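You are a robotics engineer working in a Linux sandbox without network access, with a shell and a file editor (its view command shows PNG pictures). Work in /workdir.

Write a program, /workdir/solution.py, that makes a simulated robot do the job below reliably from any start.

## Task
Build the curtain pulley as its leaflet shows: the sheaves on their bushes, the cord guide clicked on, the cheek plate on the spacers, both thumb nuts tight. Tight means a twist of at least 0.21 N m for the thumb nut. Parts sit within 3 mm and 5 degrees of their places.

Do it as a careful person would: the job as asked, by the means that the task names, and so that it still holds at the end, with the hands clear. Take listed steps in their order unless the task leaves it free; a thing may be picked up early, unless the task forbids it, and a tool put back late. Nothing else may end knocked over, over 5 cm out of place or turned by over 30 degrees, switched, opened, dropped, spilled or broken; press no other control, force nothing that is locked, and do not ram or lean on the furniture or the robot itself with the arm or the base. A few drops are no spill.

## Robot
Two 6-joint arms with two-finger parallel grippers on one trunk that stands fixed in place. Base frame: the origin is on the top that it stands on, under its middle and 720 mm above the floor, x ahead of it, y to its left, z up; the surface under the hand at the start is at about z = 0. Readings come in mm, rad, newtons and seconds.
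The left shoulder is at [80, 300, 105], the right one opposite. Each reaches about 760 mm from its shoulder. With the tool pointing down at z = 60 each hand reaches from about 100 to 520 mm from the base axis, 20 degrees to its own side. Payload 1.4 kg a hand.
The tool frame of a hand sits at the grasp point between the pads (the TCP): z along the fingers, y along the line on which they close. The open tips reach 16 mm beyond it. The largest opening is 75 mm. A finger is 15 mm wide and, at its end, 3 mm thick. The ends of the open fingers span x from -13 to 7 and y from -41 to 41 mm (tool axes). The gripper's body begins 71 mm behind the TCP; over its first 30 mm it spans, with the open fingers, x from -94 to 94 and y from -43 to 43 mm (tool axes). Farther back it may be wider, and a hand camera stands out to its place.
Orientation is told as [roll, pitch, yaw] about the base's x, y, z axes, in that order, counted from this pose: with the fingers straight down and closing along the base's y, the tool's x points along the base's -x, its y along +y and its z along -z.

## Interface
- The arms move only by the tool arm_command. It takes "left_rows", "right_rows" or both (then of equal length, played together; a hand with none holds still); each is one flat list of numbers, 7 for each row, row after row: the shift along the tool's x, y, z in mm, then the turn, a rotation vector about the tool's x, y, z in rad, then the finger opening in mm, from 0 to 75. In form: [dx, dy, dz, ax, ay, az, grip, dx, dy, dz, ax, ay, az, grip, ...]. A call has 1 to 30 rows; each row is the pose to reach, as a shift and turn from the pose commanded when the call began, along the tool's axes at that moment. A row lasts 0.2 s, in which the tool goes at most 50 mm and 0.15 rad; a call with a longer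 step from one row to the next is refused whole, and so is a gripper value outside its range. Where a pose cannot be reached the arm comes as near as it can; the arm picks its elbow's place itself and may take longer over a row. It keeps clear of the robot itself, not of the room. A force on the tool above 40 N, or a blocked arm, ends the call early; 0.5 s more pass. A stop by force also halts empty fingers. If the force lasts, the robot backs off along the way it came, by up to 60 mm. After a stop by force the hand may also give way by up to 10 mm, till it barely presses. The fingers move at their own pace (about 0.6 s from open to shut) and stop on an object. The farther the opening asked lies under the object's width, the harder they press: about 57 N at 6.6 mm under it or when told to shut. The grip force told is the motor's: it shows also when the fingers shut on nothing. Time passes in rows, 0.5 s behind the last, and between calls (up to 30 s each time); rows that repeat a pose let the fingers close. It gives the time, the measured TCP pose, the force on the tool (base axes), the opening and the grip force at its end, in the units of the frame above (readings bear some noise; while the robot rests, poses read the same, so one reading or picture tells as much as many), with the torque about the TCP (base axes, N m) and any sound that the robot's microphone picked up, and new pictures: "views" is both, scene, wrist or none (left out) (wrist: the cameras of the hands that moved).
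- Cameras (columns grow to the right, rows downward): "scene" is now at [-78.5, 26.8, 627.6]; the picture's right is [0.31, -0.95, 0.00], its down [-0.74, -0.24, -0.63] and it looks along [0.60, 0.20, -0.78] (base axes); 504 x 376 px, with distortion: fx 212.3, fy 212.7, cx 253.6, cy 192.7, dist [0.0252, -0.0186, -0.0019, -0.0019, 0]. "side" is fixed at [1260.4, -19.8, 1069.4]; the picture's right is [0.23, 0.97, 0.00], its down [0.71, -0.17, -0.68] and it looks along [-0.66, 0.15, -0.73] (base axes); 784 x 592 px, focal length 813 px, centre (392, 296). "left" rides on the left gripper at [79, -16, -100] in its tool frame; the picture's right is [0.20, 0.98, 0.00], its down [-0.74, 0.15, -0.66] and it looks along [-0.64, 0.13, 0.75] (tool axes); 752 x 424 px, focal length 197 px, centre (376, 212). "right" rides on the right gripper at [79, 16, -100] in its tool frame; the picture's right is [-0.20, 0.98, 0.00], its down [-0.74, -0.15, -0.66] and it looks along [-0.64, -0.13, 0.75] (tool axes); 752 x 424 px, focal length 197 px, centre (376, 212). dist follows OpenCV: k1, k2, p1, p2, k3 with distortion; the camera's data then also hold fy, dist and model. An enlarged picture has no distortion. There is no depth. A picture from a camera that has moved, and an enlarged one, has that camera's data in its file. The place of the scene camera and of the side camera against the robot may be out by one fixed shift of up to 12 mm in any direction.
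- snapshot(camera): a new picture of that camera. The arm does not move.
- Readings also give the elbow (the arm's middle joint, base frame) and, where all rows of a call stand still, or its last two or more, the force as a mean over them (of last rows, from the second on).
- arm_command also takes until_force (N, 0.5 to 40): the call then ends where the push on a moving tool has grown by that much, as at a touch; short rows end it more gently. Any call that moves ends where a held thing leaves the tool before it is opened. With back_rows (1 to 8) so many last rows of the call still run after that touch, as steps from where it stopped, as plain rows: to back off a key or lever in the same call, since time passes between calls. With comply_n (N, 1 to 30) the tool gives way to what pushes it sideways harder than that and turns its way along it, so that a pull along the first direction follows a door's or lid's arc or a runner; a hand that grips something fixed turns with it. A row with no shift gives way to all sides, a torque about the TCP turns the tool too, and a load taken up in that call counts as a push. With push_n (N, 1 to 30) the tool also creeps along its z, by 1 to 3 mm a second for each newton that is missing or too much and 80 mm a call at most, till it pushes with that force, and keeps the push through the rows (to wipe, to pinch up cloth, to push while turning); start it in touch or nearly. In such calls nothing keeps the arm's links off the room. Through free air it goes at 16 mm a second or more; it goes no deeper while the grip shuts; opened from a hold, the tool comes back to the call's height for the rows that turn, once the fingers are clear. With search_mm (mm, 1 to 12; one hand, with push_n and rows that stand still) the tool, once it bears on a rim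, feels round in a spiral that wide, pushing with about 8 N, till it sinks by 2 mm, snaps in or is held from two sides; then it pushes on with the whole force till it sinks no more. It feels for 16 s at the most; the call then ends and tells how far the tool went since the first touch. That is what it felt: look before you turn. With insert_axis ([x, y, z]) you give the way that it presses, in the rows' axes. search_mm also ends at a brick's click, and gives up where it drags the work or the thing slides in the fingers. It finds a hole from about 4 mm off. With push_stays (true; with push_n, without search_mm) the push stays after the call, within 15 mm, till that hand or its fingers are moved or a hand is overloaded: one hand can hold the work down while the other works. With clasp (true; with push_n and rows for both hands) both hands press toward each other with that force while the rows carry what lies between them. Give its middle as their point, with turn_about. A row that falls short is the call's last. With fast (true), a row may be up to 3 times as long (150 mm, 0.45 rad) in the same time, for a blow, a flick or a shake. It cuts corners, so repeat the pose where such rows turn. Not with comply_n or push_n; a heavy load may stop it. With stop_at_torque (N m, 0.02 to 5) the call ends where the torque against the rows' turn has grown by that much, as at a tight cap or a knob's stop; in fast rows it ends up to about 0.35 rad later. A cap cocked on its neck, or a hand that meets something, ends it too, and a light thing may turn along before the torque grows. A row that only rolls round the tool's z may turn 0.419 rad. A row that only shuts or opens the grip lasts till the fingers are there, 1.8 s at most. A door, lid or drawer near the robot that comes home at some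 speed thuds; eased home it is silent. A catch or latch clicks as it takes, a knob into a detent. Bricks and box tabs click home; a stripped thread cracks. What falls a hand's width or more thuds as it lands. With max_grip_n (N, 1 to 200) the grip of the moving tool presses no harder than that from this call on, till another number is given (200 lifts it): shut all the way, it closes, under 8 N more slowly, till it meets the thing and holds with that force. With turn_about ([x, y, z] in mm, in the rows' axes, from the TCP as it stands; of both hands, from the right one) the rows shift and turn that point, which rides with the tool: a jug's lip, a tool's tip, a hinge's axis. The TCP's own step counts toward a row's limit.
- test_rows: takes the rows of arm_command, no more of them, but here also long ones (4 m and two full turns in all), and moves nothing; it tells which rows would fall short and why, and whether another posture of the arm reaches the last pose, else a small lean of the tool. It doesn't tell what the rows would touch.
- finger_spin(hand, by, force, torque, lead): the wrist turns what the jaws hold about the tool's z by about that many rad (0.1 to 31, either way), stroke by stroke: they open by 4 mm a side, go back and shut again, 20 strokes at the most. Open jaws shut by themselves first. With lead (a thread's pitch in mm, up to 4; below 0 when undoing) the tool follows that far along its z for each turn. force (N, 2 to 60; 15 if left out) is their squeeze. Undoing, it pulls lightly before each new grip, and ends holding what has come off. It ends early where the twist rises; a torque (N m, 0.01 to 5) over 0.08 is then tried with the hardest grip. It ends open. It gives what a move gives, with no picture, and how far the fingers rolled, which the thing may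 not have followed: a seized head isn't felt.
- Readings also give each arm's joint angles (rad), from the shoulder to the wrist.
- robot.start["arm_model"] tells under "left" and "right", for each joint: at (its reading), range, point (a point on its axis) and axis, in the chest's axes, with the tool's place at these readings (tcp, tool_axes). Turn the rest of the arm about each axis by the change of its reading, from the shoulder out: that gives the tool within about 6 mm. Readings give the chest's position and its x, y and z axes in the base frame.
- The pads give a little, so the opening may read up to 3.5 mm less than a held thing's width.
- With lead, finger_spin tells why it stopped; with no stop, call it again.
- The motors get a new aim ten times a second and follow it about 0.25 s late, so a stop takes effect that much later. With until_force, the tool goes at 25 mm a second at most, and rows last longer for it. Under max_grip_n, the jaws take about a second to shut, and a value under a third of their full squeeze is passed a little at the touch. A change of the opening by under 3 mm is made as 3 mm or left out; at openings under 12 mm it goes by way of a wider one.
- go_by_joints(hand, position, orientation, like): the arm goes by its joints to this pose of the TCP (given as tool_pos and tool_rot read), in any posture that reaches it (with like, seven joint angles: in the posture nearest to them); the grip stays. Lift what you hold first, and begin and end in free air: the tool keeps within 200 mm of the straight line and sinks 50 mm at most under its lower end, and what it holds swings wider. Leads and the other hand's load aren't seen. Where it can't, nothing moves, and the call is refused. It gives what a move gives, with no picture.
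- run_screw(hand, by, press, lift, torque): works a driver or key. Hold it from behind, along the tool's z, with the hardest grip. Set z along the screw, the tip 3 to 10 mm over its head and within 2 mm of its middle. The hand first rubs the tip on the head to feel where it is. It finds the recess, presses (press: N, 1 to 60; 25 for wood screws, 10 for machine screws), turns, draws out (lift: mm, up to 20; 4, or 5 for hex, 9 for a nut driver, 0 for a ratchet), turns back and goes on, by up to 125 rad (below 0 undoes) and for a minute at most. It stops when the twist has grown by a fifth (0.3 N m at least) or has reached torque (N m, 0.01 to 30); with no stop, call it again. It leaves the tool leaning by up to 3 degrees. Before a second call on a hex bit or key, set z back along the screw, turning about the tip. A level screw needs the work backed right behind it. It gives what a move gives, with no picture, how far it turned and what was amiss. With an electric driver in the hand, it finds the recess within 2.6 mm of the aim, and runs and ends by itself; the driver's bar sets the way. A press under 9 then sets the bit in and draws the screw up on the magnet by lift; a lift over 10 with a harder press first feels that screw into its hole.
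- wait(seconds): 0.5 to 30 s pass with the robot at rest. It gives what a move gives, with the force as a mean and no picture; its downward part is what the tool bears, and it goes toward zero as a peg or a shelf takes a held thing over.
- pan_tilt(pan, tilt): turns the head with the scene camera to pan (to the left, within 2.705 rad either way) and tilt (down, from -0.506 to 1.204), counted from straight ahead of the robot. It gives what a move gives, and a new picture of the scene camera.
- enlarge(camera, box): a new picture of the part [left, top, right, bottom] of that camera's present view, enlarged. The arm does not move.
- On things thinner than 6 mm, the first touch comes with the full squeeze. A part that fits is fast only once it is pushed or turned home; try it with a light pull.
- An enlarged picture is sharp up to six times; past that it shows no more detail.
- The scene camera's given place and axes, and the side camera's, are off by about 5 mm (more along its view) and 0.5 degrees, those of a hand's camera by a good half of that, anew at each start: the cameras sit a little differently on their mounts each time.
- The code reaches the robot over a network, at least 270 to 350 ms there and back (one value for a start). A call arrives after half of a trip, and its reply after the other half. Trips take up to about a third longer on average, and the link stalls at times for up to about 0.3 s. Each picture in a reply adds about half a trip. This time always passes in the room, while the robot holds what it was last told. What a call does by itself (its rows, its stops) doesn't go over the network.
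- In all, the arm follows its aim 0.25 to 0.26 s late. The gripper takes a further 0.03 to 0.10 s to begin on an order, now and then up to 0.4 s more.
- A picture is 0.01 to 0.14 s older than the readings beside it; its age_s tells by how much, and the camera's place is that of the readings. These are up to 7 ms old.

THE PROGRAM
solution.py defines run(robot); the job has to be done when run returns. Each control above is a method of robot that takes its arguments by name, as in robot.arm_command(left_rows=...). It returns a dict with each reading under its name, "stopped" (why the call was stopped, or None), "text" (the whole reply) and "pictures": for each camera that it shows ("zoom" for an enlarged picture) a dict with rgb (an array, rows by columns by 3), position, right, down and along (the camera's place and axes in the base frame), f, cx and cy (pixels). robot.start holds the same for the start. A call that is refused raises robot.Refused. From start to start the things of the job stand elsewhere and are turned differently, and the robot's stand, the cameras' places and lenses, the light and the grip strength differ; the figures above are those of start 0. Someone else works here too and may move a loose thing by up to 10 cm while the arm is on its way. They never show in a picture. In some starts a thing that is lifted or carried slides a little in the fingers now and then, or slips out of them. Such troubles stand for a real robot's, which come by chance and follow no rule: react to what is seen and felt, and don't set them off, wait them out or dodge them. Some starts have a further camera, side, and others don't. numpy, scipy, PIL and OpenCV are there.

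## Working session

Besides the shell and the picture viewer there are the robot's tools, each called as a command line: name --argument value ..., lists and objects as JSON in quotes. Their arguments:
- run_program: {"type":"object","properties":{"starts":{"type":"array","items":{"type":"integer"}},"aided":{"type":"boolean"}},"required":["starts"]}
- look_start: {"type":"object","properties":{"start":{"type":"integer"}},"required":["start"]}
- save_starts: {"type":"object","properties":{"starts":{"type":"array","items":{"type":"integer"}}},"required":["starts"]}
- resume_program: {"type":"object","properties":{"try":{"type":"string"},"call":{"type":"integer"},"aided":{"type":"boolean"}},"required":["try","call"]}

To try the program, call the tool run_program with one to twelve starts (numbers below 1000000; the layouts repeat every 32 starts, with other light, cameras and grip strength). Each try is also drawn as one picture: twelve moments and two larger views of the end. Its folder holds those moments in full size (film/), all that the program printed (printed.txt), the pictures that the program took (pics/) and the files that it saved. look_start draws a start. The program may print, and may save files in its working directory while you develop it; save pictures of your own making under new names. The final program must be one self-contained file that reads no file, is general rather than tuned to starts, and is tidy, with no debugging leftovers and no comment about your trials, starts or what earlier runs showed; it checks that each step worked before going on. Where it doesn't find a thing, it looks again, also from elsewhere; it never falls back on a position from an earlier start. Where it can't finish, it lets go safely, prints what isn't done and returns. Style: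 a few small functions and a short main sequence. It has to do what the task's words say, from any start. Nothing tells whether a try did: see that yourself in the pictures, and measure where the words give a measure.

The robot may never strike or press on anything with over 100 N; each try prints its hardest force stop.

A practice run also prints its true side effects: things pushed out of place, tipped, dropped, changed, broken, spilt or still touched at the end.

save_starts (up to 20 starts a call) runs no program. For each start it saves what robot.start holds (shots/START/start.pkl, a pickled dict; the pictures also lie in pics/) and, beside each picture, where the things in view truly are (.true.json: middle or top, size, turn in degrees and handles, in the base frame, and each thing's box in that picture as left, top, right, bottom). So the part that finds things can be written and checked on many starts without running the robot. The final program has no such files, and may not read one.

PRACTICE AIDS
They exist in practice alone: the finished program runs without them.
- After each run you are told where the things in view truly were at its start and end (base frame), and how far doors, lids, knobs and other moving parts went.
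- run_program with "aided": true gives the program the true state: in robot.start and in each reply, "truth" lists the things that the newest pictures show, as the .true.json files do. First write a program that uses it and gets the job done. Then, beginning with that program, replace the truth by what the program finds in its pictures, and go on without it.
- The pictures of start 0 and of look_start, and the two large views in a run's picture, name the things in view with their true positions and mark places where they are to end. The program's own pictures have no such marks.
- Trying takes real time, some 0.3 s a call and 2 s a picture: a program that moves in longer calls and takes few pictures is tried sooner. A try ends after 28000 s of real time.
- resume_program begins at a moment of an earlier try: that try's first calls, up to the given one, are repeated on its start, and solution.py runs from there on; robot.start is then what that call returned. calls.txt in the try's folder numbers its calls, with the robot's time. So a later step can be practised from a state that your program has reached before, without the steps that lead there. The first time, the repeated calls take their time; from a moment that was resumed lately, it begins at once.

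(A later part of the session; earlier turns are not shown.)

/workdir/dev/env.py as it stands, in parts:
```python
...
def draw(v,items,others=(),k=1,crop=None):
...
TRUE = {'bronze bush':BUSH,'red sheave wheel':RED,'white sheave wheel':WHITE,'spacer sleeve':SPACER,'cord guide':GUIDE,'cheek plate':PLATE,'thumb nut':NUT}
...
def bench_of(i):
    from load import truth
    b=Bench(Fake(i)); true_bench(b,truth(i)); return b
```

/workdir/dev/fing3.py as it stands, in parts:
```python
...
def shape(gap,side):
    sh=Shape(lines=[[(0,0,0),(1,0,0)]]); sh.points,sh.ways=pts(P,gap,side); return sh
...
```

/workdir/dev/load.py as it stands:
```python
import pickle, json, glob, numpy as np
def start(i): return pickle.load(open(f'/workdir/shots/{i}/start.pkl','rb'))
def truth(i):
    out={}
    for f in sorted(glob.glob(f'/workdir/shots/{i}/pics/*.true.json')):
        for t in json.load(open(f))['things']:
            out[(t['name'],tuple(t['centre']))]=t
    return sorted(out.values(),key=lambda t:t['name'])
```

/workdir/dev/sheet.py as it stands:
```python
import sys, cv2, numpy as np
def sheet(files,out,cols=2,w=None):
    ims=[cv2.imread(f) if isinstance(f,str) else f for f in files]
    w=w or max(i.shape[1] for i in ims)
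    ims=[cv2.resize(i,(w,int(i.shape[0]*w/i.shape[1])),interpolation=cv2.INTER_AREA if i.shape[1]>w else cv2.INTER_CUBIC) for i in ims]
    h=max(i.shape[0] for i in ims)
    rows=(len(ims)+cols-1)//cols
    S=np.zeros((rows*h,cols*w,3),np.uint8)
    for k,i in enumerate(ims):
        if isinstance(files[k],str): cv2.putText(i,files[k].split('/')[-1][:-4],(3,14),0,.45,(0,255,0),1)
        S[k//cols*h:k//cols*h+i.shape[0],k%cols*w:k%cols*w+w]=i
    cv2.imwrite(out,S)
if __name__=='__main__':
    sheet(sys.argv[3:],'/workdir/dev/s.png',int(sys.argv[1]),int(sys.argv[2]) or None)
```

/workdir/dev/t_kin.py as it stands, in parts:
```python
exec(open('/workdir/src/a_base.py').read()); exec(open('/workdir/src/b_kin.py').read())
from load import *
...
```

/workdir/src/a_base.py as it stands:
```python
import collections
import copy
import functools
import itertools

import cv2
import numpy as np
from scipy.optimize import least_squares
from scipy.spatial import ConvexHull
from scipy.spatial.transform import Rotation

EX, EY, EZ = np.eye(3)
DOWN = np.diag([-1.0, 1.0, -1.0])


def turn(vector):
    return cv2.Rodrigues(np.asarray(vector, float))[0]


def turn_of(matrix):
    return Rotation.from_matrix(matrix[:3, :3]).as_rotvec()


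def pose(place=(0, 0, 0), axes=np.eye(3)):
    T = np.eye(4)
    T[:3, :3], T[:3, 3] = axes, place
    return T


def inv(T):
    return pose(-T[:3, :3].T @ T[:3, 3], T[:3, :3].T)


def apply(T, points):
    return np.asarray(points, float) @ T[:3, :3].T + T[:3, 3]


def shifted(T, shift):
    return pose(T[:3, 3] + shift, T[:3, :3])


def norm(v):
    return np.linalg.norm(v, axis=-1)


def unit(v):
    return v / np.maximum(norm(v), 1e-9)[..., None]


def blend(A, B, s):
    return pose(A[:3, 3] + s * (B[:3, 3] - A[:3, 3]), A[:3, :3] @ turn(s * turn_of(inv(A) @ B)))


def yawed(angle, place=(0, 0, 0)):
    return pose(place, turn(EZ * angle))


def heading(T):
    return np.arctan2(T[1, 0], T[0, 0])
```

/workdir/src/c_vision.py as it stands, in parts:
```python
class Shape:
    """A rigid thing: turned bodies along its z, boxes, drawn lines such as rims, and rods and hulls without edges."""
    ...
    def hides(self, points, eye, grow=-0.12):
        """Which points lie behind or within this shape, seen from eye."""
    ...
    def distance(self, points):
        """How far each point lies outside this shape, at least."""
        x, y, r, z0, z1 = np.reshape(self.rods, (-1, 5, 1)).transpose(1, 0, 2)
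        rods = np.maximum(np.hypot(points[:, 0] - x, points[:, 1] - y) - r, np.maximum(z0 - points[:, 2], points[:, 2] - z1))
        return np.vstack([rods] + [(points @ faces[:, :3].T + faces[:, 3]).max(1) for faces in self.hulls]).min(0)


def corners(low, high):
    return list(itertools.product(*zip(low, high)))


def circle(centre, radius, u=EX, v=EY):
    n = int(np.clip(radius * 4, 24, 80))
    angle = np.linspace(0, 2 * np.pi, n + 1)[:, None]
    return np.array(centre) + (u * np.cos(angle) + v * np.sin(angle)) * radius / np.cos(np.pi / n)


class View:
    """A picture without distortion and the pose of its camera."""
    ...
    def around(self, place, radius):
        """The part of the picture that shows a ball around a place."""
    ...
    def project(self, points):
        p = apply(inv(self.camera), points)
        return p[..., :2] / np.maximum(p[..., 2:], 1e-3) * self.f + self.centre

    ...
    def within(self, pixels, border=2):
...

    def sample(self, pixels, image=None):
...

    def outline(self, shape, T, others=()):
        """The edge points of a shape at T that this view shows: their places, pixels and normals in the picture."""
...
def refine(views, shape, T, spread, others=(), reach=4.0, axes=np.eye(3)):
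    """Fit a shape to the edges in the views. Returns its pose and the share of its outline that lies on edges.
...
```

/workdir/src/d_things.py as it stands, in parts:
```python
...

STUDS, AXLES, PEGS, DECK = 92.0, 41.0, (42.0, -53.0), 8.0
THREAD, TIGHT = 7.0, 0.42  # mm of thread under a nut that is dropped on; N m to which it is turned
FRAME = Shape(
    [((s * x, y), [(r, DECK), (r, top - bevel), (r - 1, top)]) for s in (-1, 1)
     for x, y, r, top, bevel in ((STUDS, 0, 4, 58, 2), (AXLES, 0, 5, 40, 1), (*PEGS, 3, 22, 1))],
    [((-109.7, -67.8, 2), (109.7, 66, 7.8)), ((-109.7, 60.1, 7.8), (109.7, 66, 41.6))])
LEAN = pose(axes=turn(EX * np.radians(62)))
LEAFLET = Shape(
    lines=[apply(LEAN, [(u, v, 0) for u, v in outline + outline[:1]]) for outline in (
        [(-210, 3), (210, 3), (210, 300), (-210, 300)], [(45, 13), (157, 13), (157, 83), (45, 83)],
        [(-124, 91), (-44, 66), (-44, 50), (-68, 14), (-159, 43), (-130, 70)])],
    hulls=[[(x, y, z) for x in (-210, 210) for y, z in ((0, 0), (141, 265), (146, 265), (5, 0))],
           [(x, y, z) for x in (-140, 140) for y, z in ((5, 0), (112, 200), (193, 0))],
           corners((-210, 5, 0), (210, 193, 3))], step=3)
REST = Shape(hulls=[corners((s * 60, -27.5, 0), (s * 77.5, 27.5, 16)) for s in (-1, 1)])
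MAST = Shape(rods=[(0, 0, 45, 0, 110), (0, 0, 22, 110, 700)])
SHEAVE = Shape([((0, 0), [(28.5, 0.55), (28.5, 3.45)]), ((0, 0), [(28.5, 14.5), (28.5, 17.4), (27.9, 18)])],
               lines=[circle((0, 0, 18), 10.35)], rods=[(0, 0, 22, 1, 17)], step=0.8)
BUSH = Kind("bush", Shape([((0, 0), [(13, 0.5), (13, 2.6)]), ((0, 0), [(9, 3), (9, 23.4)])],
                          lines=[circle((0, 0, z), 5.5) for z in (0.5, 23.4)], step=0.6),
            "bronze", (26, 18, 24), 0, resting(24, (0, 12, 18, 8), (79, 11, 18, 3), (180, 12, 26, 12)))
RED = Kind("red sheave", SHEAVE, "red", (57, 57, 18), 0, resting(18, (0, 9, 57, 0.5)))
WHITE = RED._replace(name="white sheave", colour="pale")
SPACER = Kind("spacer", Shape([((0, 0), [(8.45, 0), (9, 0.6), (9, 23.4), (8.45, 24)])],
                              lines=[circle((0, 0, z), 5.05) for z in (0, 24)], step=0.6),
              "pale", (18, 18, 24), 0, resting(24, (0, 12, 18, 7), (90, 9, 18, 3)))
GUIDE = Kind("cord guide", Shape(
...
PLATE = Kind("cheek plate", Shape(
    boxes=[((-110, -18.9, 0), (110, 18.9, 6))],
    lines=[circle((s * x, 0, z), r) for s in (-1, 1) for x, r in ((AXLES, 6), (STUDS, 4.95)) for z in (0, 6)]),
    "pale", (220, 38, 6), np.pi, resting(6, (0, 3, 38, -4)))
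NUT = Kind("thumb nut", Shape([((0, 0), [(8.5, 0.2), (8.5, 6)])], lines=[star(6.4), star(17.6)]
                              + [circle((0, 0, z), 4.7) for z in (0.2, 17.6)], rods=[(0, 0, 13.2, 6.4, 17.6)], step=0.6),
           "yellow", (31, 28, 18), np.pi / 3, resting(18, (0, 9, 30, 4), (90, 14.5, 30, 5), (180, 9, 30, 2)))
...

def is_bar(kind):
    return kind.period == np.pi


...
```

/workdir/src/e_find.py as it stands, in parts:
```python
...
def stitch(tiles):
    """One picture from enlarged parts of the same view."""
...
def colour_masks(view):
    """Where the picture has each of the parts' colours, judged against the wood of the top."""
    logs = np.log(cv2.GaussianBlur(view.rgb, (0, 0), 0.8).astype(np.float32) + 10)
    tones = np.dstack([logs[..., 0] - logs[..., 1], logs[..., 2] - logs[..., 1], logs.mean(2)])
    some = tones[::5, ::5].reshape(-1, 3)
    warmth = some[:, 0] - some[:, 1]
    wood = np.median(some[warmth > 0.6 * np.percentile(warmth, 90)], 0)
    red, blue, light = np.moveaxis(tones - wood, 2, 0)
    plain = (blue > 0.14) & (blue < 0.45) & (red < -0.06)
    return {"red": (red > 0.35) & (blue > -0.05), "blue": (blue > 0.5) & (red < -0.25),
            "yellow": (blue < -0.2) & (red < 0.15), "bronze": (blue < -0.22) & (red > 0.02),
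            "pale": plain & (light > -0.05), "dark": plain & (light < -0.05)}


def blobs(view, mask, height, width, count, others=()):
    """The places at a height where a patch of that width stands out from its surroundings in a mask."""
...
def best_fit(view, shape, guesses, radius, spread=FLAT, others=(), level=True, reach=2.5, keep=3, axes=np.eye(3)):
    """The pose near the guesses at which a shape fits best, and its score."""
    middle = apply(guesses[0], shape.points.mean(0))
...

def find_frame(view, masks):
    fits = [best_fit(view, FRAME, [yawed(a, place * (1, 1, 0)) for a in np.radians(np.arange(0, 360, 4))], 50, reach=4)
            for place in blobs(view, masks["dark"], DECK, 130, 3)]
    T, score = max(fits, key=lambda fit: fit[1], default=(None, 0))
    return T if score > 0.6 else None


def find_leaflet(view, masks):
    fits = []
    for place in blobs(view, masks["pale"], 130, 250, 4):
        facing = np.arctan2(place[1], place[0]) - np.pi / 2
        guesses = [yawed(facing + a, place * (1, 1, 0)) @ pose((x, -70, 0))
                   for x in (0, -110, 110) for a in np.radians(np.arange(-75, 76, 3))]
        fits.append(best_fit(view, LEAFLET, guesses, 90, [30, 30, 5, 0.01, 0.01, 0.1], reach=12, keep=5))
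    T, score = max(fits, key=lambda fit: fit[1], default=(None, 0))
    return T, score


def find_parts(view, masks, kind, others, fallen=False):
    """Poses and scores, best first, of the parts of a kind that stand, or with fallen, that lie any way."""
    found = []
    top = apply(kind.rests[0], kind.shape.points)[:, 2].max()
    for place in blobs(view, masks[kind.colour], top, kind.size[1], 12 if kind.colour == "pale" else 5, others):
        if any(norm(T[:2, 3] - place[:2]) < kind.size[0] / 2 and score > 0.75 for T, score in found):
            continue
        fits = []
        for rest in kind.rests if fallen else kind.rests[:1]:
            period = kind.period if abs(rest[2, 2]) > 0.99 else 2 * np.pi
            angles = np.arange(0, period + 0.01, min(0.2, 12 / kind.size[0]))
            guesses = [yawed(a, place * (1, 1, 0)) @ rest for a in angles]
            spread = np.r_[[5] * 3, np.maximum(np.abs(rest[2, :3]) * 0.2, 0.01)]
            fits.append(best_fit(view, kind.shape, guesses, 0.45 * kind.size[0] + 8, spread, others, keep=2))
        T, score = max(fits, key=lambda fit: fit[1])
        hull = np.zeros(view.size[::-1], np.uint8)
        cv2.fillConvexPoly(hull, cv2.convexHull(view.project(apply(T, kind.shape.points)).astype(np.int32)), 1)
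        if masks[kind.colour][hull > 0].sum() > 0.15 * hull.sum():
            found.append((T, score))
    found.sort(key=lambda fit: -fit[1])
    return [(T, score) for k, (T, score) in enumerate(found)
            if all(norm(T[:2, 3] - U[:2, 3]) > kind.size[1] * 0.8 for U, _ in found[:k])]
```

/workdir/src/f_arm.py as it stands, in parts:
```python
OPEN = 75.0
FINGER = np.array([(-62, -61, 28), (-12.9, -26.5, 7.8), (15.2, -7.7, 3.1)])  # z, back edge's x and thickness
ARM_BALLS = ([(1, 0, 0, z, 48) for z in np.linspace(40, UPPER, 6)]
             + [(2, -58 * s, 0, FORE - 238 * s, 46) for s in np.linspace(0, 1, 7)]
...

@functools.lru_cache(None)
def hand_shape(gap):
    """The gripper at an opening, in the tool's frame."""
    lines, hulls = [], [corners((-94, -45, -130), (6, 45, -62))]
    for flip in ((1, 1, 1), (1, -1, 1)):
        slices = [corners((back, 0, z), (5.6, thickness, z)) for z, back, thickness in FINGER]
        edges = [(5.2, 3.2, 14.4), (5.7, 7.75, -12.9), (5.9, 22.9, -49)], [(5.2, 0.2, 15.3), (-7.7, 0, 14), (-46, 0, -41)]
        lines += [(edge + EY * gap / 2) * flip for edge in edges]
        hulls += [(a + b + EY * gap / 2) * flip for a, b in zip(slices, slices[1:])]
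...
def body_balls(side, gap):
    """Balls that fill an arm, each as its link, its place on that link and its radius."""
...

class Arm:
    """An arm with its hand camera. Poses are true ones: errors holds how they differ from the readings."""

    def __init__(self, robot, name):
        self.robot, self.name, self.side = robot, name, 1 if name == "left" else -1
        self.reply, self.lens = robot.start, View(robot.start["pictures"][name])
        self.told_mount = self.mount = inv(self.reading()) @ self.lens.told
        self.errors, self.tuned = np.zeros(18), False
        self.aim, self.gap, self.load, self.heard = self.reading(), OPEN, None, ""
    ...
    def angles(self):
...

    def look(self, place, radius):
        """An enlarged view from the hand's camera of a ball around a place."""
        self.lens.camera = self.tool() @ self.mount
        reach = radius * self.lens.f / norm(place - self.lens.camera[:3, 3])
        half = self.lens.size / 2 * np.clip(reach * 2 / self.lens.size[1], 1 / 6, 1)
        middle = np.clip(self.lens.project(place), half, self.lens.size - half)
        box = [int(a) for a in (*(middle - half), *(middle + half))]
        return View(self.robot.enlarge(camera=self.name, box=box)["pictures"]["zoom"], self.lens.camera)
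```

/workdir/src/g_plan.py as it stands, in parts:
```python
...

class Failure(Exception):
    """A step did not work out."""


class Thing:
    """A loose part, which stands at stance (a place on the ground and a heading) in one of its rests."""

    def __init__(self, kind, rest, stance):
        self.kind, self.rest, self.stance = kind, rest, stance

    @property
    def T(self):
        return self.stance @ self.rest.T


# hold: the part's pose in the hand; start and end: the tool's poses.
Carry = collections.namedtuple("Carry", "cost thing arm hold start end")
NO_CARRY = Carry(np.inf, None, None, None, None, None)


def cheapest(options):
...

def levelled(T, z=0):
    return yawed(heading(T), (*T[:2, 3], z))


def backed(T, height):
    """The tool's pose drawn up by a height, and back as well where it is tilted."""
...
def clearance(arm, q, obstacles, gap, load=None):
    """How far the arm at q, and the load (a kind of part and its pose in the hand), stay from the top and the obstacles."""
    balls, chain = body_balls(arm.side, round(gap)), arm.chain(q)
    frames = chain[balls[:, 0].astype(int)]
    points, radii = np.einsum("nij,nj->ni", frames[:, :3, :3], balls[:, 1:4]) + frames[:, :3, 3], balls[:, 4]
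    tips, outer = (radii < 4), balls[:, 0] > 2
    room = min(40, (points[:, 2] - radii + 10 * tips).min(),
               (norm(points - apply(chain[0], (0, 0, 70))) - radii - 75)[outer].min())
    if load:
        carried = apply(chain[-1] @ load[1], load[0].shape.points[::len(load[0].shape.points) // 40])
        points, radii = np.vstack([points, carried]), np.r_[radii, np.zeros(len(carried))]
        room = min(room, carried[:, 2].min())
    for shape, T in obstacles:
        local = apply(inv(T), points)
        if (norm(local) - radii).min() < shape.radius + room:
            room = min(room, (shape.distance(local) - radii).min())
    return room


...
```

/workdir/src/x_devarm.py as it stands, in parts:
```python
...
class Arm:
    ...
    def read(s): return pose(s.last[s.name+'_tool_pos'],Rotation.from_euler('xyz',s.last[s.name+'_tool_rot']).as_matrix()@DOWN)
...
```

```bash
cd /workdir && rm -rf src_031 && cp -r src src_031 && python3 - <<'E'
import re
p='src/d_things.py'; s=open(p).read()
s=s.replace('''THREAD, TIGHT = 7.0, 0.42''','''THREAD, TIGHT = 8.5, 0.42''')
s=s.replace('''REST = Shape(''','''BEHIND = Shape(hulls=[corners((-600, 280, 0), (600, 900, 270))])  # out of sight behind the leaflet: to be kept out of
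REST = Shape(''')
s=s.replace('''def is_bar(kind):''','''class Failure(Exception):
    """A step did not work out."""


class Thing:
    """A loose part, which stands at stance (a place on the ground and a heading) in one of its rests."""

    def __init__(self, kind, rest, stance):
        self.kind, self.rest, self.stance = kind, rest, stance

    @property
    def T(self):
        return self.stance @ self.rest.T

    @property
    def middle(self):
        return apply(self.T, EZ * self.kind.size[2] / 2)


def is_bar(kind):''')
s=s.replace('''"pale", (18, 18, 24)''','''"grey", (18, 18, 24)''')
open(p,'w').write(s)
p='src/g_plan.py'; s=open(p).read()
a=s.index('class Failure'); b=s.index('# hold: the part')
s=s[:a].rstrip('\n')+'\n'+s[b:]
s=s.replace('''def levelled(T, z=0):
    return yawed(heading(T), (*T[:2, 3], z))


''','')
open(p,'w').write(s)
p='src/a_base.py'; s=open(p).read()
s+='''

def levelled(T, z=0):
    return yawed(heading(T), (*T[:2, 3], z))
'''
open(p,'w').write(s)

p='src/e_find.py'; s=open(p).read()
a=s.index('def find_frame')
s=s[:a]+'''def find_frame(view, masks):
    fits = [best_fit(view, FRAME, [yawed(a, place * (1, 1, 0)) for a in np.radians(np.arange(0, 360, 4))], 50, reach=4)
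            for place in blobs(view, masks["dark"], DECK, 130, 3)]
    T, score = max(fits, key=lambda fit: fit[1], default=(None, 0))
    return T if score > 0.6 else None


def find_leaflet(view, others):
    """The leaflet's pose: where its face best covers what is pale and its edges fit."""
    pale, facing = colour_masks(view)["pale"].astype(np.float32), np.radians(np.arange(-200, 21, 5))
    sheet = np.array([(u, v, 0) for u in np.linspace(-231, 231, 12) for v in np.linspace(-15, 315, 12)])
    inside = (np.abs(sheet[:, 0]) < 210) & (np.abs(sheet[:, 1] - 150) < 150)
    stances = [yawed(a, (x, y, 0)) for a in facing for x in range(250, 800, 15) for y in range(-400, 400, 15)]
    stances = np.array([T for T in stances if apply(inv(T @ LEAN), view.camera[:3, 3])[2] > 100])
    pixels = view.project(apply(LEAN, sheet) @ stances[:, :3, :3].transpose(0, 2, 1) + stances[:, None, :3, 3])
    cover = np.concatenate([view.sample(some, pale - 0.4)[..., 0] * view.within(some) for some in np.array_split(pixels, 8)])
    scores = cover[:, inside].mean(1) - 0.7 * cover[:, ~inside].mean(1)
    spread = [30, 30, 3, 0.005, 0.005, 0.1]
    fits = [refine([view], LEAFLET, T, spread, others, 25) for T in stances[np.argsort(-scores)[:200:5]]]
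    T, score = max(fits, key=lambda fit: fit[1])
    return levelled(T), score


def coloured(view, mask, shape, T):
    """The share of a shape's picture that a mask covers."""
    area = np.zeros(view.size[::-1], np.uint8)
    cv2.fillConvexPoly(area, cv2.convexHull(view.project(apply(T, shape.points)).astype(np.int32)), 1)
    return mask[area > 0].sum() / max(area.sum(), 1)


def fit_thing(view, kind, rest, place, others):
    """The part in one rest that best fits near a place on the ground, and its score."""
    upright = abs(rest.T[2, 2]) > 0.99
    period = kind.period if upright or is_bar(kind) else 2 * np.pi
    guesses = [yawed(a, place) @ rest.T for a in np.arange(0, period + 0.01, min(0.2, 12 / kind.size[0]))]
    spread = [8, 8, 1.5, 0.01, 0.01, 0.2 if period else 0.001]
    T, score = best_fit(view, kind.shape, guesses, 0.45 * kind.size[0] + 10, spread, others, keep=2)
    return Thing(kind, rest, levelled(T @ inv(rest.T), place[2])), score


def find_parts(view, masks, kind, frame, others):
    """The parts of a kind that a view may show, each with a score."""
    found = []
    for place in blobs(view, masks[kind.colour], min(kind.size[1:]), kind.size[1], 16 if kind is SPACER else 6, others):
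        if any(norm(thing.middle[:2] - place[:2]) < kind.size[0] / 2 and score > 0.8 for thing, score in found):
            continue
        on_deck = FRAME.distance(apply(inv(frame), [(*place[:2], 5)]))[0] < 0
        best = (None, 0)
        for rest, z in itertools.product(kind.rests, (BATTENS, 0) if kind is PLATE else (DECK * on_deck,)):
            if best[1] < 0.85:
                thing, score = fit_thing(view, kind, rest, np.r_[place[:2], z], others)
                if score > best[1] + 0.02 and coloured(view, masks[kind.colour], kind.shape, thing.T) > 0.15:
                    best = (thing, score)
        if best[0]:
            found.append(best)
    return found
'''
s=s.replace('''"pale": plain & (light > -0.05), "dark"''','''"grey": plain, "pale": plain & (light > -0.05), "dark"''')
open(p,'w').write(s)
p='src/d_things.py'; s=open(p).read()
s=s.replace('STUDS, AXLES, PEGS, DECK = 92.0, 41.0, (42.0, -53.0), 8.0','STUDS, AXLES, PEGS, DECK, BATTENS = 92.0, 41.0, (42.0, -53.0), 8.0, 16.0').replace('(s * 77.5, 27.5, 16))','(s * 77.5, 27.5, BATTENS))')
open(p,'w').write(s)
p='src/f_arm.py'; s=open(p).read()
s=s.replace('''class Arm:''','''@functools.lru_cache(None)
def link_shape(side, link):
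    """A rough hull round one link of an arm."""
    balls = body_balls(side, OPEN)
    return Shape(hulls=[[p for _, *middle, r in balls[balls[:, 0] == link] for p in corners(middle - r, middle + r)]])


class Arm:''')
s=s.replace('''    def look(self, place, radius):''','''    def body(self):
        """The shapes and poses of the whole arm as it hides things."""
        chain = self.chain(self.angles())
        return [(link_shape(self.side, link), chain[link]) for link in (0, 1, 2, 3, 5, 6)]

    def look(self, place, radius):''')
s=s.replace('ARM_BALLS = ([(1, 0, 0, z, 48)','ARM_BALLS = ([(0, 0, 0, z, 48) for z in (48, 100)] + [(1, 0, 0, z, 48)')
open(p,'w').write(s)
E
sed -i 's/tips, outer = (radii < 4), balls\[:, 0\] > 2/tips, outer = (radii < 4), balls[:, 0] > 2/' src/g_plan.py
cat > dev/t_leaf.py <<'E'
from env import *
from load import truth,start
import time
def flat(p):
    K=np.array([[p['f'],0,p['cx']-.5],[0,p['fy'],p['cy']-.5],[0,0,1]]); K2=K.copy(); K2[1,1]=p['f']
    return dict(p,rgb=cv2.undistort(p['rgb'],K,p['dist'],None,K2))
ims=[]
for i in map(int,sys.argv[1:]):
    b=bench_of(i); v=View(flat(start(i)['pictures']['scene'])); t0=time.time()
    L=[T for s,T in b.fixtures if s is LEAFLET][0]; others=sum((a.body() for a in b.arms),[])
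    T,s=find_leaflet(v,others); D=inv(L)@T
    print(i,'%.2f'%s,D[:2,3].round(),'%.1f'%np.degrees(heading(D)),'t%.1f'%(time.time()-t0),end=' | ')
    ims.append(draw(v,[(LEAFLET,T)],others))
pickle.dump(ims,open('/tmp/ims%s.pkl'%sys.argv[1],'wb'))
E
cd dev; (python3 t_leaf.py $(seq 0 15) > /tmp/a.txt & python3 t_leaf.py $(seq 16 31) > /tmp/b.txt; wait); cat /tmp/a.txt /tmp/b.txt
```

```text
0 0.88 [ -7. -18.] 0.5 t4.1 | 1 0.95 [-5.  6.] -0.2 t3.6 | 2 0.92 [  6. -11.] -0.1 t3.8 | 3 0.93 [  6. -15.] -0.5 t3.6 | 4 0.94 [-1. -1.] -1.3 t3.6 | 5 0.97 [-3.  3.] 0.0 t3.7 | 6 0.91 [17.  9.] -0.3 t3.7 | 7 0.95 [13. -7.] -0.1 t3.4 | 8 0.92 [-8.  1.] 0.3 t3.6 | 9 0.94 [-5. -9.] -0.7 t3.8 | 10 0.97 [1. 4.] 0.0 t3.6 | 11 0.93 [-5. -4.] 0.5 t3.5 | 12 0.85 [  2. -14.] 0.4 t3.6 | 13 0.89 [ 8. -9.] -0.4 t3.5 | 14 0.96 [-10. -10.] -1.1 t3.5 | 15 1.00 [ 4. -8.] 0.2 t3.4 | 16 0.85 [ 6. -3.] -0.1 t4.1 | 17 0.97 [ 0. -2.] 0.4 t3.6 | 18 0.90 [ -5. -12.] 0.3 t3.7 | 19 0.95 [  8. -10.] -0.7 t3.6 | 20 0.89 [10.  7.] -0.0 t3.5 | 21 0.93 [ 5. -3.] -0.2 t3.7 | 22 0.90 [-6. 11.] 0.2 t3.8 | 23 0.99 [-3.  2.] 0.5 t3.6 | 24 0.94 [-1. -1.] -0.1 t3.6 | 25 0.95 [  6. -11.] 0.3 t3.7 | 26 0.91 [-0.  1.] 0.4 t3.6 | 27 0.91 [-15. -10.] -0.2 t3.5 | 28 0.95 [-3. -2.] -1.3 t3.7 | 29 0.93 [  5. -15.] 0.2 t3.5 | 30 0.94 [ 1. -8.] -0.6 t3.4 | 31 0.91 [ 7. -0.] -0.8 t3.4 | 
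```

```bash
cd /workdir && python3 - <<'E'
p='src/f_arm.py'; s=open(p).read()
s=s.replace('ARM_BALLS = ([(0, 0, 0, z, 48) for z in (48, 100)] + [(1, 0, 0, z, 48)','ARM_BALLS = ([(1, 0, 0, z, 48)')
s=s.replace('''        return [(link_shape(self.side, link), chain[link]) for link in (0, 1, 2, 3, 5, 6)]''','''        return [(FOOT, chain[0])] + [(link_shape(self.side, link), chain[link]) for link in (1, 2, 3, 5, 6)]''')
s=s.replace('''ARM_BALLS = (''','''FOOT = Shape(rods=[(0, 0, 45, 0, 120)])
ARM_BALLS = (''')
open(p,'w').write(s)
p='src/e_find.py'; s=open(p).read()
s=s.replace('''    return levelled(T), score


def coloured''','''    return levelled(T) if score > 0.6 else None


def coloured''')
open(p,'w').write(s)
E
cat > dev/t_find.py <<'E'
from env import *
from load import truth
import time
for i in map(int,sys.argv[1:]):
    t0=time.time(); v=View(stitch(pickle.load(open(f'/workdir/runs/008_start{i}/log.pkl','rb'))[0][1])); m=colour_masks(v); b=bench_of(i)
    T=find_frame(v,m); F=levelled(T); v.camera=(F@inv(T) if os.environ.get('TILT') else pose(-EZ*T[2,3]))@v.camera
    C=b.frame@inv(F); t1=time.time()
    others=[(FRAME,F)]+[(s,inv(C)@U) for s,U in b.fixtures if s is not REST]
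    out='%d z%.0f t%s|'%(i,T[2,3],np.degrees(T[:2,2]).round(1))
    for k in TRUE.values():
        R=sorted(find_parts(v,m,k,F,others),key=lambda f:-f[1]); tr=[t for t in b.loose if t.kind is k]; out+=' '+k.name.split()[-1][:3]
        for th,s in R[:len(tr)+1]:
            d,t=min(((norm(apply(C,th.middle)-t.middle),t) for t in tr),key=lambda x:x[0]); out+=' %02.0f'%(s*100)+('(%.0f%s)'%(d,'' if th.rest is t.rest else 'R') if d<14 else 'X')
    print(out,'t %.0f %.0f'%(t1-t0,time.time()-t1),flush=True)
E
cd dev; (python3 t_find.py 0 2 3 6 9 12 > /tmp/a.txt & python3 t_find.py 13 15 18 21 25 31 > /tmp/b.txt; wait); cat /tmp/a.txt /tmp/b.txt
```

```text
0 z2 t[-0.2 -0.1]| bus 99(1) 55X she 85(1) she 86(1) 38X spa 77(0) 77X 67X gui 99(1) pla 47X 31X nut 95(0) 64X t 2 9
2 z-4 t[ 0.2 -0.2]| bus 54X 54X she she 73(0) 40X spa 72(1) 71X 70(2) gui pla 62(7) 42X nut 97(1) 96(1) t 2 8
3 z-5 t[ 0.2 -0.1]| bus 57X 53X she she 50X 44X spa 87(1) 63X 52X gui 93(1) pla 60X 45X nut 100(0) 96(0) t 2 11
6 z8 t[0.1 0.2]| bus 99(1) 50X she she 82(0) 46X spa 80(1) 78(1) 64X gui 89(1) pla 98(0) 49X nut 94(0) 60X t 2 8
9 z-4 t[-0.1  0. ]| bus 95(1) 41X she 84(1) she 79(1) 37X spa 78(1) 65X 61X gui 100(0) pla 98(0) 31X nut 93(2) t 3 9
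12 z-11 t[ 0.6 -0.1]| bus 99(1) 56X 53X she 86(1) she 87(1) 48X spa 84(2) 81X 77(1) gui 98(0) pla 100(2) 39X nut 98(1) 96(0) 61X t 2 8
13 z-9 t[ 0.3 -0.2]| bus 51X she 86(1) she 84(0) 48X spa 78(1) 69X 66X gui 98(0) pla 99(1) 76(5) nut 96(0) t 2 8
15 z-11 t[-0.1  0.1]| bus 99(0) 67X she she 73(0) 43X spa 63X 56X 54X gui 100(0) pla 98(0) 27X nut 92(1) 70X t 3 8
18 z-6 t[-0.1 -0.3]| bus 100(1) 99(0) 52X she 87(1) she 74(1) 33X spa 82(0) 80(3) 70X gui 90(1) pla 99(1) 29X nut 98(0) 90(2) 65X t 3 10
21 z-4 t[0.  0.2]| bus 99(1) 98(1) 55X she 84(1) she 44X 39X spa 73(0) 72(1) 65X gui 99(2) pla 83(3) nut 96(2) 89(1) 58X t 2 9
25 z-4 t[-0.2 -0.1]| bus 99(0) 93(0) she 85(1) she 71(0) 42X spa 81(1) 79(1) 73X gui 100(1) 100(1) pla 99(1) 28X nut 64X t 2 9
31 z-11 t[-0.  -0.2]| bus 95(1) she 82(1) she 74(1) 42X spa 82(0) 74(1) 72X gui 98(1) pla 96X 74X nut 56X t 3 9
```

```bash
cd /workdir/dev && cat > t_col.py <<'E'
from env import *
import time
ims=[];stats=collections.defaultdict(list)
for i in (0,2,3,6,9,12,13,15,18,21,25,31):
    v=View(stitch(pickle.load(open(f'/workdir/runs/008_start{i}/log.pkl','rb'))[0][1])); m=colour_masks(v); b=bench_of(i)
    T=find_frame(v,m); F=levelled(T); v.camera=b.frame@inv(F)@pose(-EZ*T[2,3])@v.camera
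    pickle.dump((v.rgb,v.f,v.centre,v.camera),open(f'/tmp/mos{i}.pkl','wb'))
    row=[]
    for k in (BUSH,NUT,RED,WHITE,PLATE):
        for th in [t for t in b.loose if t.kind is k]:
            c=v.project(th.middle).astype(int); h=int(k.size[0]*.8+12); im=cv2.copyMakeBorder(v.rgb,300,300,300,300,0)[c[1]+300-h:c[1]+300+h,c[0]+300-h:c[0]+300+h,::-1]
            im=cv2.resize(im,(80,80),interpolation=cv2.INTER_AREA); cv2.putText(im,'%d'%(100*coloured(v,m[k.colour],k.shape,th.T)),(2,12),0,.45,(255,0,0),1); row.append(im)
    ims.append(np.hstack(row))
cv2.imwrite('s.png',np.vstack([np.hstack(ims[k:k+2]) for k in range(0,12,2)]))
E
python3 t_col.py
```

```text
(no output)
```

View /workdir/dev/s.png

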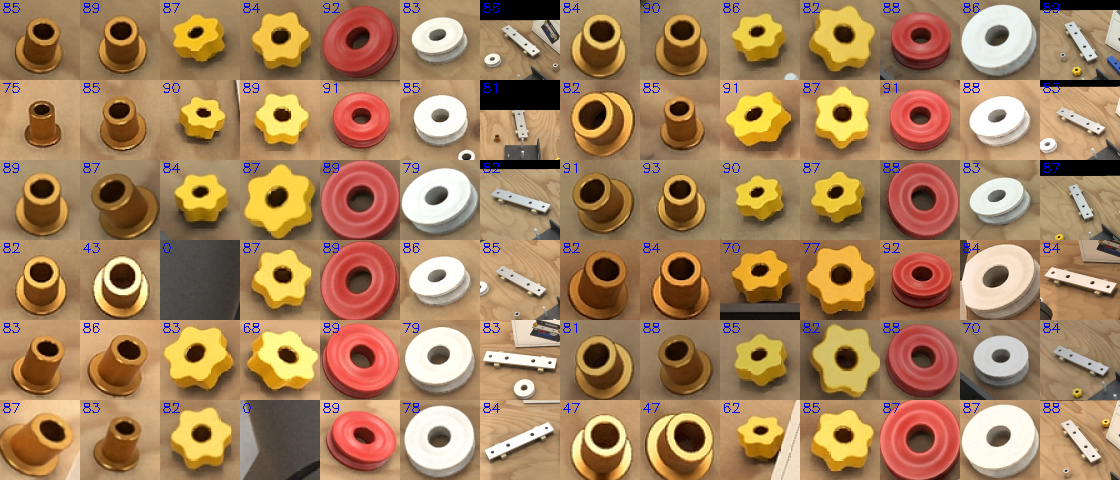

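```bash
cd /workdir && python3 - <<'E'
p='src/d_things.py'; s=open(p).read()
s=s.replace('MAST = Shape(rods=[(0, 0, 45, 0, 110), (0, 0, 22, 110, 700)])','MAST = Shape(rods=[(0, 0, 45, 0, 110)], hulls=[corners((-22, -22, 60), (22, 22, 110)) + corners((-110, -22, 450), (-55, 22, 451))])')
open(p,'w').write(s)
p='src/e_find.py'; s=open(p).read()
s=s.replace('''def fit_thing(''','''def has_bore(view, thing):
    """Whether the end of a spacer that faces the camera is a bright ring round a dark hole."""
    z = 24.0 * (apply(inv(thing.T), view.camera[:3, 3])[2] > 12)
    hole, ring = (view.sample(view.project(apply(thing.T, circle((0, 0, z), r)))).mean(1) for r in (2, 7))
    return np.percentile(ring, 15) > 1.2 * np.median(hole)


def fit_thing(''')
s=s.replace('''                if score > best[1] + 0.02 and coloured(view, masks[kind.colour], kind.shape, thing.T) > 0.15:
''','''                if kind is SPACER:
                    score += 0.12 if has_bore(view, thing) else -0.12
                if score > best[1] + 0.02 and coloured(view, masks[kind.colour], kind.shape, thing.T) > 0.15:
''')
open(p,'w').write(s)
E
cd dev; (python3 t_find.py 0 2 3 6 9 12 > /tmp/a.txt & python3 t_find.py 13 15 18 21 25 31 > /tmp/b.txt; wait); cat /tmp/a.txt /tmp/b.txt
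```

```text
0 z2 t[-0.2 -0.1]| bus 99(1) 98(1) 55X she 85(1) she 87(1) 42X spa 92(1) 89(0) 65X gui 100(1) pla 98(2) 84(5) nut 95(0) 95(1) 64X t 2 8
2 z-4 t[ 0.2 -0.2]| bus 98(0) 96(0) 54X she 85(1) she 73(0) 42X spa 84(1) 82(2) 59X gui 97(1) 97(1) pla 85X 64(7) nut 97(1) 96(1) 63X t 2 10
3 z-5 t[ 0.2 -0.1]| bus 100(0) 98(0) 57X she 92(0) she 80(1) 51X spa 99(1) 93(0) 40X gui 93(1) pla 96(1) 72X nut 100(0) 96(0) 67X t 2 11
6 z8 t[0.1 0.2]| bus 99(1) 99(1) 61X she 92(2) she 82(0) 46X spa 92(1) 90(1) 52X gui 89(1) pla 98(0) 49X nut 95(1) 94(0) 62X t 2 9
9 z-4 t[-0.1  0. ]| bus 96(1) 95(1) 50X she 71(1) she 79(1) 42X spa 90(1) 53X 49X gui 100(0) pla 97(1) 31X nut 95(0) 93(2) 58X t 3 9
12 z-11 t[ 0.6 -0.1]| bus 100(1) 99(1) 56X she 86(1) she 87(1) 48X spa 96(2) 89(1) 70X gui 99(0) pla 100(2) 39X nut 98(1) 96(0) 64X t 2 8
13 z-9 t[ 0.3 -0.2]| bus 99(0) 87(0) 51X she 86(1) she 84(0) 49X spa 94(1) 90(1) 57X gui 98(0) pla 99(1) 76(5) nut 96(0) 72X 61X t 2 10
15 z-11 t[-0.1  0.1]| bus 99(0) 98(0) 67X she 91(1) she 73(0) 43X spa 63X 56X 51X gui 100(0) pla 98(0) 27X nut 97(1) 92(1) 70X t 3 10
18 z-6 t[-0.1 -0.3]| bus 100(1) 99(0) 52X she 87(1) she 76(0) 38X spa 94(0) 92(3) 58X gui 90(1) pla 96(1) nut 98(0) 90(2) 65X t 3 9
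21 z-4 t[0.  0.2]| bus 99(1) 98(1) 55X she 84(1) she 44X 39X spa 85(0) 84(1) 53X gui 99(2) pla 83(3) 58X nut 96(2) 58X 57X t 2 9
25 z-4 t[-0.2 -0.1]| bus 99(0) 93(0) 59X she 85(1) she 75(0) 42X spa 93(1) 91(1) 61X gui 100(1) 100(1) pla 99(1) 74(3) nut 98(0) 64X t 2 9
31 z-11 t[-0.  -0.2]| bus 95(1) 95(2) 62X she 82(0) she 74(1) 42X spa 94(0) 86(1) 52X gui 98(1) pla 96X 74X nut 99(1) 96(1) 56X t 3 11
```

```bash
cd /workdir && sed -i 's/16 if kind is SPACER else 6/16 if kind.colour in ("grey", "pale") else 6/' src/e_find.py && cd dev && cat > t_one.py <<'E'
from env import *
ims=[]
for i,k in ((2,PLATE),(31,PLATE),(21,WHITE),(21,NUT),(2,WHITE),(9,RED)):
    v=View(stitch(pickle.load(open(f'/workdir/runs/008_start{i}/log.pkl','rb'))[0][1])); m=colour_masks(v); b=bench_of(i)
    v.camera=pickle.load(open(f'/tmp/mos{i}.pkl','rb'))[3]
    others=[(FRAME,b.frame)]+[(s,U) for s,U in b.fixtures if s is not REST]
    R=sorted(find_parts(v,m,k,b.frame,others),key=lambda f:-f[1]); tr=[t for t in b.loose if t.kind is k]
    print(i,k.name,[(t.middle.round(),round(np.degrees(heading(t.T))),round(s,2)) for t,s in R[:3]],[(t.middle,round(np.degrees(heading(t.T)))) for t in tr])
    t=max(tr,key=lambda t:min(norm(t.middle-r.middle) for r,_ in R[:2]))
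    p=v.around(t.middle,k.size[0]*.6); kk=370/max(p.size)
    im=draw(p,[(k.shape,r.T) for r,_ in R[:2]],others,kk); o=np.zeros((372,372,3),np.uint8); o[:im.shape[0],:im.shape[1]]=im; ims.append(o)
cv2.imwrite('s.png',np.vstack([np.hstack(ims[:3]),np.hstack(ims[3:])]))
E
python3 t_one.py
```

```text
2 cheek plate [(array([ 762., -411.,   19.]), 149, 1.0), (array([ 688., -367.,   19.]), 149, 0.99), (array([635., 228.,   3.]), 30, 0.85)] [(array([619., 223.,  19.]), -150)]
31 cheek plate [(array([600., 231.,   3.]), 35, 0.96), (array([580., 223.,  19.]), 35, 0.76), (array([593., 226.,   3.]), 34, 0.71)] [(array([585., 226.,  19.]), -145)]
21 white sheave [(array([462.,  64.,   9.]), 0, 0.81), (array([454., 176.,   9.]), 0, 0.43), (array([504., 265.,   9.]), 0, 0.39)] [(array([463.,  64.,   9.]), 119)]
21 thumb nut [(array([363., 232.,   9.]), 6, 0.97), (array([ 99., 120.,  14.]), 58, 0.57), (array([249., 192.,  14.]), -62, 0.55)] [(array([364., 233.,   9.]), -114), (array([ 25., -89.,   9.]), -159)]
2 white sheave [(array([214., 233.,   9.]), 0, 0.73), (array([ 785., -420.,    9.]), 0, 0.53), (array([562., 190.,   9.]), 0, 0.41)] [(array([214., 233.,   9.]), 9)]
9 red sheave [(array([94., 62.,  9.]), 0, 0.71)] [(array([95., 62.,  9.]), 63)]
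```

View /workdir/dev/s.png

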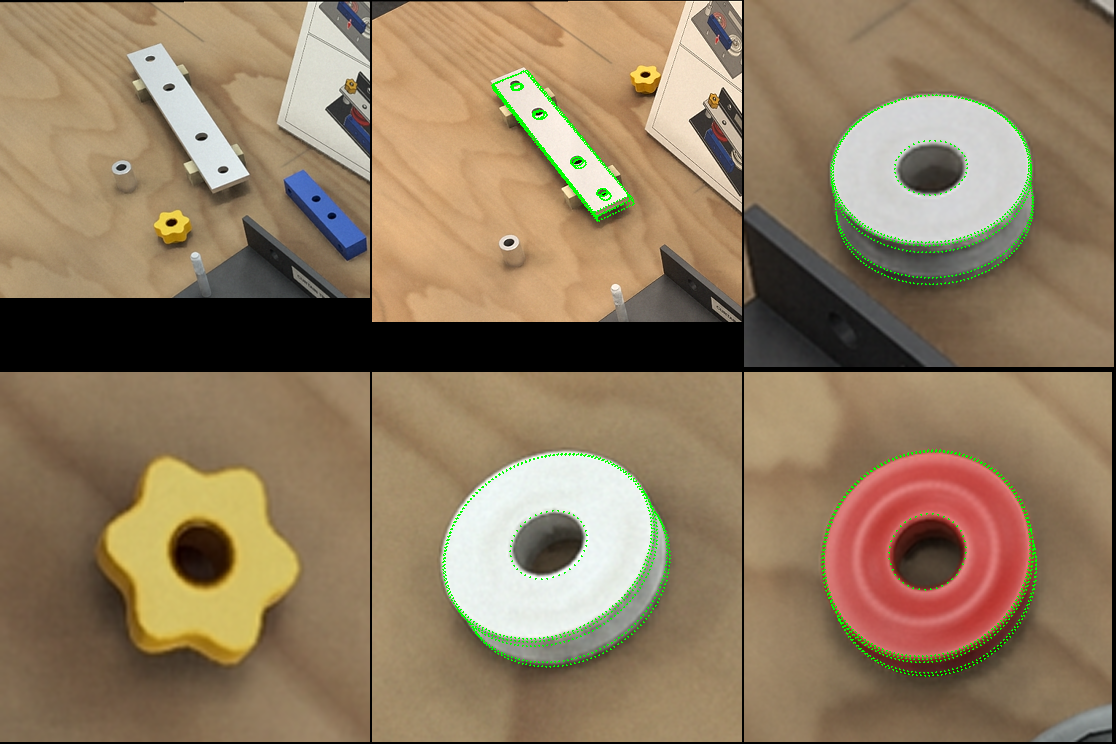

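```bash
cd /workdir && python3 - <<'E'
p='src/d_things.py'; s=open(p).read()
a=s.index('MAST = Shape'); b=s.index('\n',a)
s=s[:a]+'MAST = Shape(rods=[(0, 0, 45, 0, 110), (0, 0, 22, 110, 250)])'+s[b:]
open(p,'w').write(s)
p='src/e_find.py'; s=open(p).read()
a=s.index('def fit_thing')
s=s[:a]+'''def fit_thing(view, kind, rest, place, grounds, others):
    """The part in one rest, on one of some heights, that best fits near a place, and its score."""
    period = kind.period if abs(rest.T[2, 2]) > 0.99 or is_bar(kind) else 2 * np.pi
    guesses = [yawed(a, (*place[:2], grounds[0])) @ rest.T for a in np.arange(0, period + 0.01, min(0.2, 10 / kind.size[0]))]
    spread = [8, 8, 0.1, 0.003, 0.003, 0.2 if period else 0.001]
    T, score = best_fit(view, kind.shape, guesses, 0.5 * kind.size[0] + 10, spread, others)
    ground, ray = grounds[0], T[:3, 3] - view.camera[:3, 3]
    for z in grounds[1:]:
        U, other = refine([view], kind.shape, shifted(T, ray * (z - ground) / ray[2]), spread, others, 2)
        if other > score + 0.02:
            T, score, ground = U, other, z
    shown = len(view.outline(kind.shape, T, others)[0]) / max(len(view.outline(kind.shape, T)[0]), 40)
    thing = Thing(kind, rest, levelled(T @ inv(rest.T), ground))
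    if kind is SPACER:
        score += 0.1 if has_bore(view, thing) else -0.1
    return thing, score * min(shown / 0.6, 1) + 0.12 * (kind.shape is SHEAVE)


def find_parts(view, masks, kind, frame, others):
    """The parts of a kind that a view shows, each with a score."""
    found, mask = [], masks[kind.colour]
    for place in blobs(view, mask, min(kind.size[1:]), kind.size[1], 16 if kind.colour in ("grey", "pale") else 6, others):
        if any(norm(thing.middle[:2] - place[:2]) < kind.size[0] / 2 and score > 0.9 for thing, score in found):
            continue
        on_deck = FRAME.distance(apply(inv(frame), [(*place[:2], 5)]))[0] < 0
        best = (None, 0.7)
        for rest in kind.rests:
            if best[1] < 0.9:
                thing, score = fit_thing(view, kind, rest, place, (BATTENS, 0) if kind is PLATE else (DECK * on_deck,), others)
                if score > best[1] + 0.03 and coloured(view, mask, kind.shape, thing.T) > 0.15:
                    best = (thing, score)
        found += [best] if best[0] else []
    return found


def panorama(robot, camera, lens, places, times):
    """An enlarged view, tile by tile, of the part of a camera's picture that shows some places."""
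    pixels = np.clip(lens.project(places), 0, lens.size - 1)
    tile, low = (lens.size / times).astype(int), pixels.min(0).astype(int)
    cells = np.unique((pixels - low) // (tile - 3), axis=0)
    boxes = [[int(a) for a in (*corner, *(corner + tile))] for corner in np.minimum(low + cells * (tile - 3), lens.size - tile)]
    return View(stitch([robot.enlarge(camera=camera, box=box)["pictures"]["zoom"] for box in boxes]), lens.camera)


def shows(view, places, others):
    """Which places a view shows."""
    shown = view.within(view.project(places), 12)
    for shape, T in others:
        shown &= ~shape.hides(apply(inv(T), places), apply(inv(T), view.camera[:3, 3]), 10)
    return shown
'''
open(p,'w').write(s)
E
cd dev; (python3 t_find.py 0 2 3 6 9 12 > /tmp/a.txt & python3 t_find.py 13 15 18 21 25 31 > /tmp/b.txt; wait); cat /tmp/a.txt /tmp/b.txt | sed 's/t\[.*\]|//'
```

```text
0 z2  bus 100(1) 97(1) she 97(1) she 98(1) spa 91(1) 87(0) gui 100(1) pla 98(1) 85X nut 95(0) 95(1) t 2 16
2 z-4  bus 99(1) 97(0) she 96(1) she 82(1) spa 82(1) 81(2) gui 97(0) 97(0) pla 86(1) 84(1) nut 97(0) 96(1) t 2 15
3 z-5  bus 100(0) 97(1) she 104(1) she 93(1) spa 96(1) 92(0) gui 93(1) pla 95(1) nut 100(0) 95(0) t 2 16
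6 z8  bus 99(1) 99(0) she 106(1) she 95(0) spa 90(1) 88(1) gui 89(1) 89(1) pla 96(1) 85X nut 95(1) 94(0) t 2 17
9 z-4  bus 97(1) 96(1) she 79(1) she 91(1) spa 88(1) gui 100(0) pla 98(0) nut 95(0) 93(1) t 3 15
12 z-11  bus 100(1) 99(1) she 96(1) she 99(0) spa 94(1) 87(1) gui 99(0) pla 99X nut 98(1) 96(0) t 2 14
13 z-9  bus 99(0) 86(0) she 97(1) she 96(0) spa 93(1) 89(1) gui 98(0) pla 99(1) 88X nut 96(0) t 2 17
15 z-11  bus 99(0) 98(0) she 103(1) she 85(0) spa gui 100(1) pla 98(1) nut 97(1) 92(1) t 3 15
18 z-6  bus 100(1) 97(1) she 101(0) she 89(1) spa 92(0) 90(3) gui 90(1) pla 97(1) nut 98(1) 90(2) t 3 14
21 z-4  bus 99(1) 98(1) she 97(1) she 93(1) spa 83(1) 80(1) gui 99(2) pla 98(1) nut 97(1) 89(1) t 2 15
25 z-4  bus 99(0) 93(1) she 97(0) she 86(0) spa 91(0) 89(1) gui 100(1) 100(1) pla 98(1) nut 98(1) t 2 15
31 z-11  bus 93(2) 92(1) she 98(1) she 84(0) spa 91(0) 84(1) gui 98(1) pla 98(0) 75(5) nut 99(1) 95(1) t 3 18
```

```bash
cd /workdir/dev && cat > t_one.py <<'E'
from env import *
ims=[]
R2=Shape(boxes=[((min(s*60,s*77.5), -27.5, 0), (max(s*60,s * 77.5), 27.5, BATTENS)) for s in (-1, 1)])
for i in (0,2,3,6,9,12,13,15,18,21,25,31):
    b=bench_of(i); rgb,f,c,cam=pickle.load(open(f'/tmp/mos{i}.pkl','rb')); v=View(dict(rgb=rgb,f=f,cx=c[0]+.5,cy=c[1]+.5,position=cam[:3,3],right=cam[:3,0],down=cam[:3,1],along=cam[:3,2]))
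    t=[t for t in b.loose if t.kind is PLATE][0]; P,s0=refine([v],PLATE.shape,t.T,[3,3,.1,.003,.003,.05])
    sp=[3,2,.1,.003,.003,.01]
    T,s=refine([v],R2,levelled(P),sp,[(PLATE.shape,P)],2); T2,s2=refine([v],R2,levelled(P)@pose((30,0,0)),sp,[(PLATE.shape,P)],2)
    print(i,'%.2f %.2f %.2f'%(s0,s,s2),(inv(P)@T)[:2,3].round(1),end=' | ')
    p=v.around(apply(P,(-69,0,0)),30); kk=180/max(p.size); im=draw(p,[(R2,T)],[(PLATE.shape,P)],kk); o=np.zeros((182,182,3),np.uint8); o[:im.shape[0],:im.shape[1]]=im; ims.append(o)
cv2.imwrite('s.png',np.vstack([np.hstack(ims[:6]),np.hstack(ims[6:])]))
E
python3 t_one.py
```

```text
0 0.98 0.75 0.44 [ 0.2 -0.1] | 2 0.86 0.79 0.43 [-0.1 -0. ] | 3 0.94 0.79 0.41 [-0. -0.] | 6 0.97 0.72 0.49 [ 0.6 -0.1] | 9 0.98 0.74 0.35 [ 0.1 -0.2] | 12 0.92 0.61 0.44 [-0.4  0.1] | 13 0.99 0.76 0.42 [ 0.2 -0.1] | 15 0.98 0.77 0.36 [-0. -0.] | 18 0.97 0.74 0.34 [ 0.2 -0.1] | 21 0.98 0.67 0.43 [ 0.1 -0. ] | 25 0.98 0.65 0.34 [ 0.1 -0.2] | 31 0.98 0.69 0.33 [ 0. -0.] | 
```

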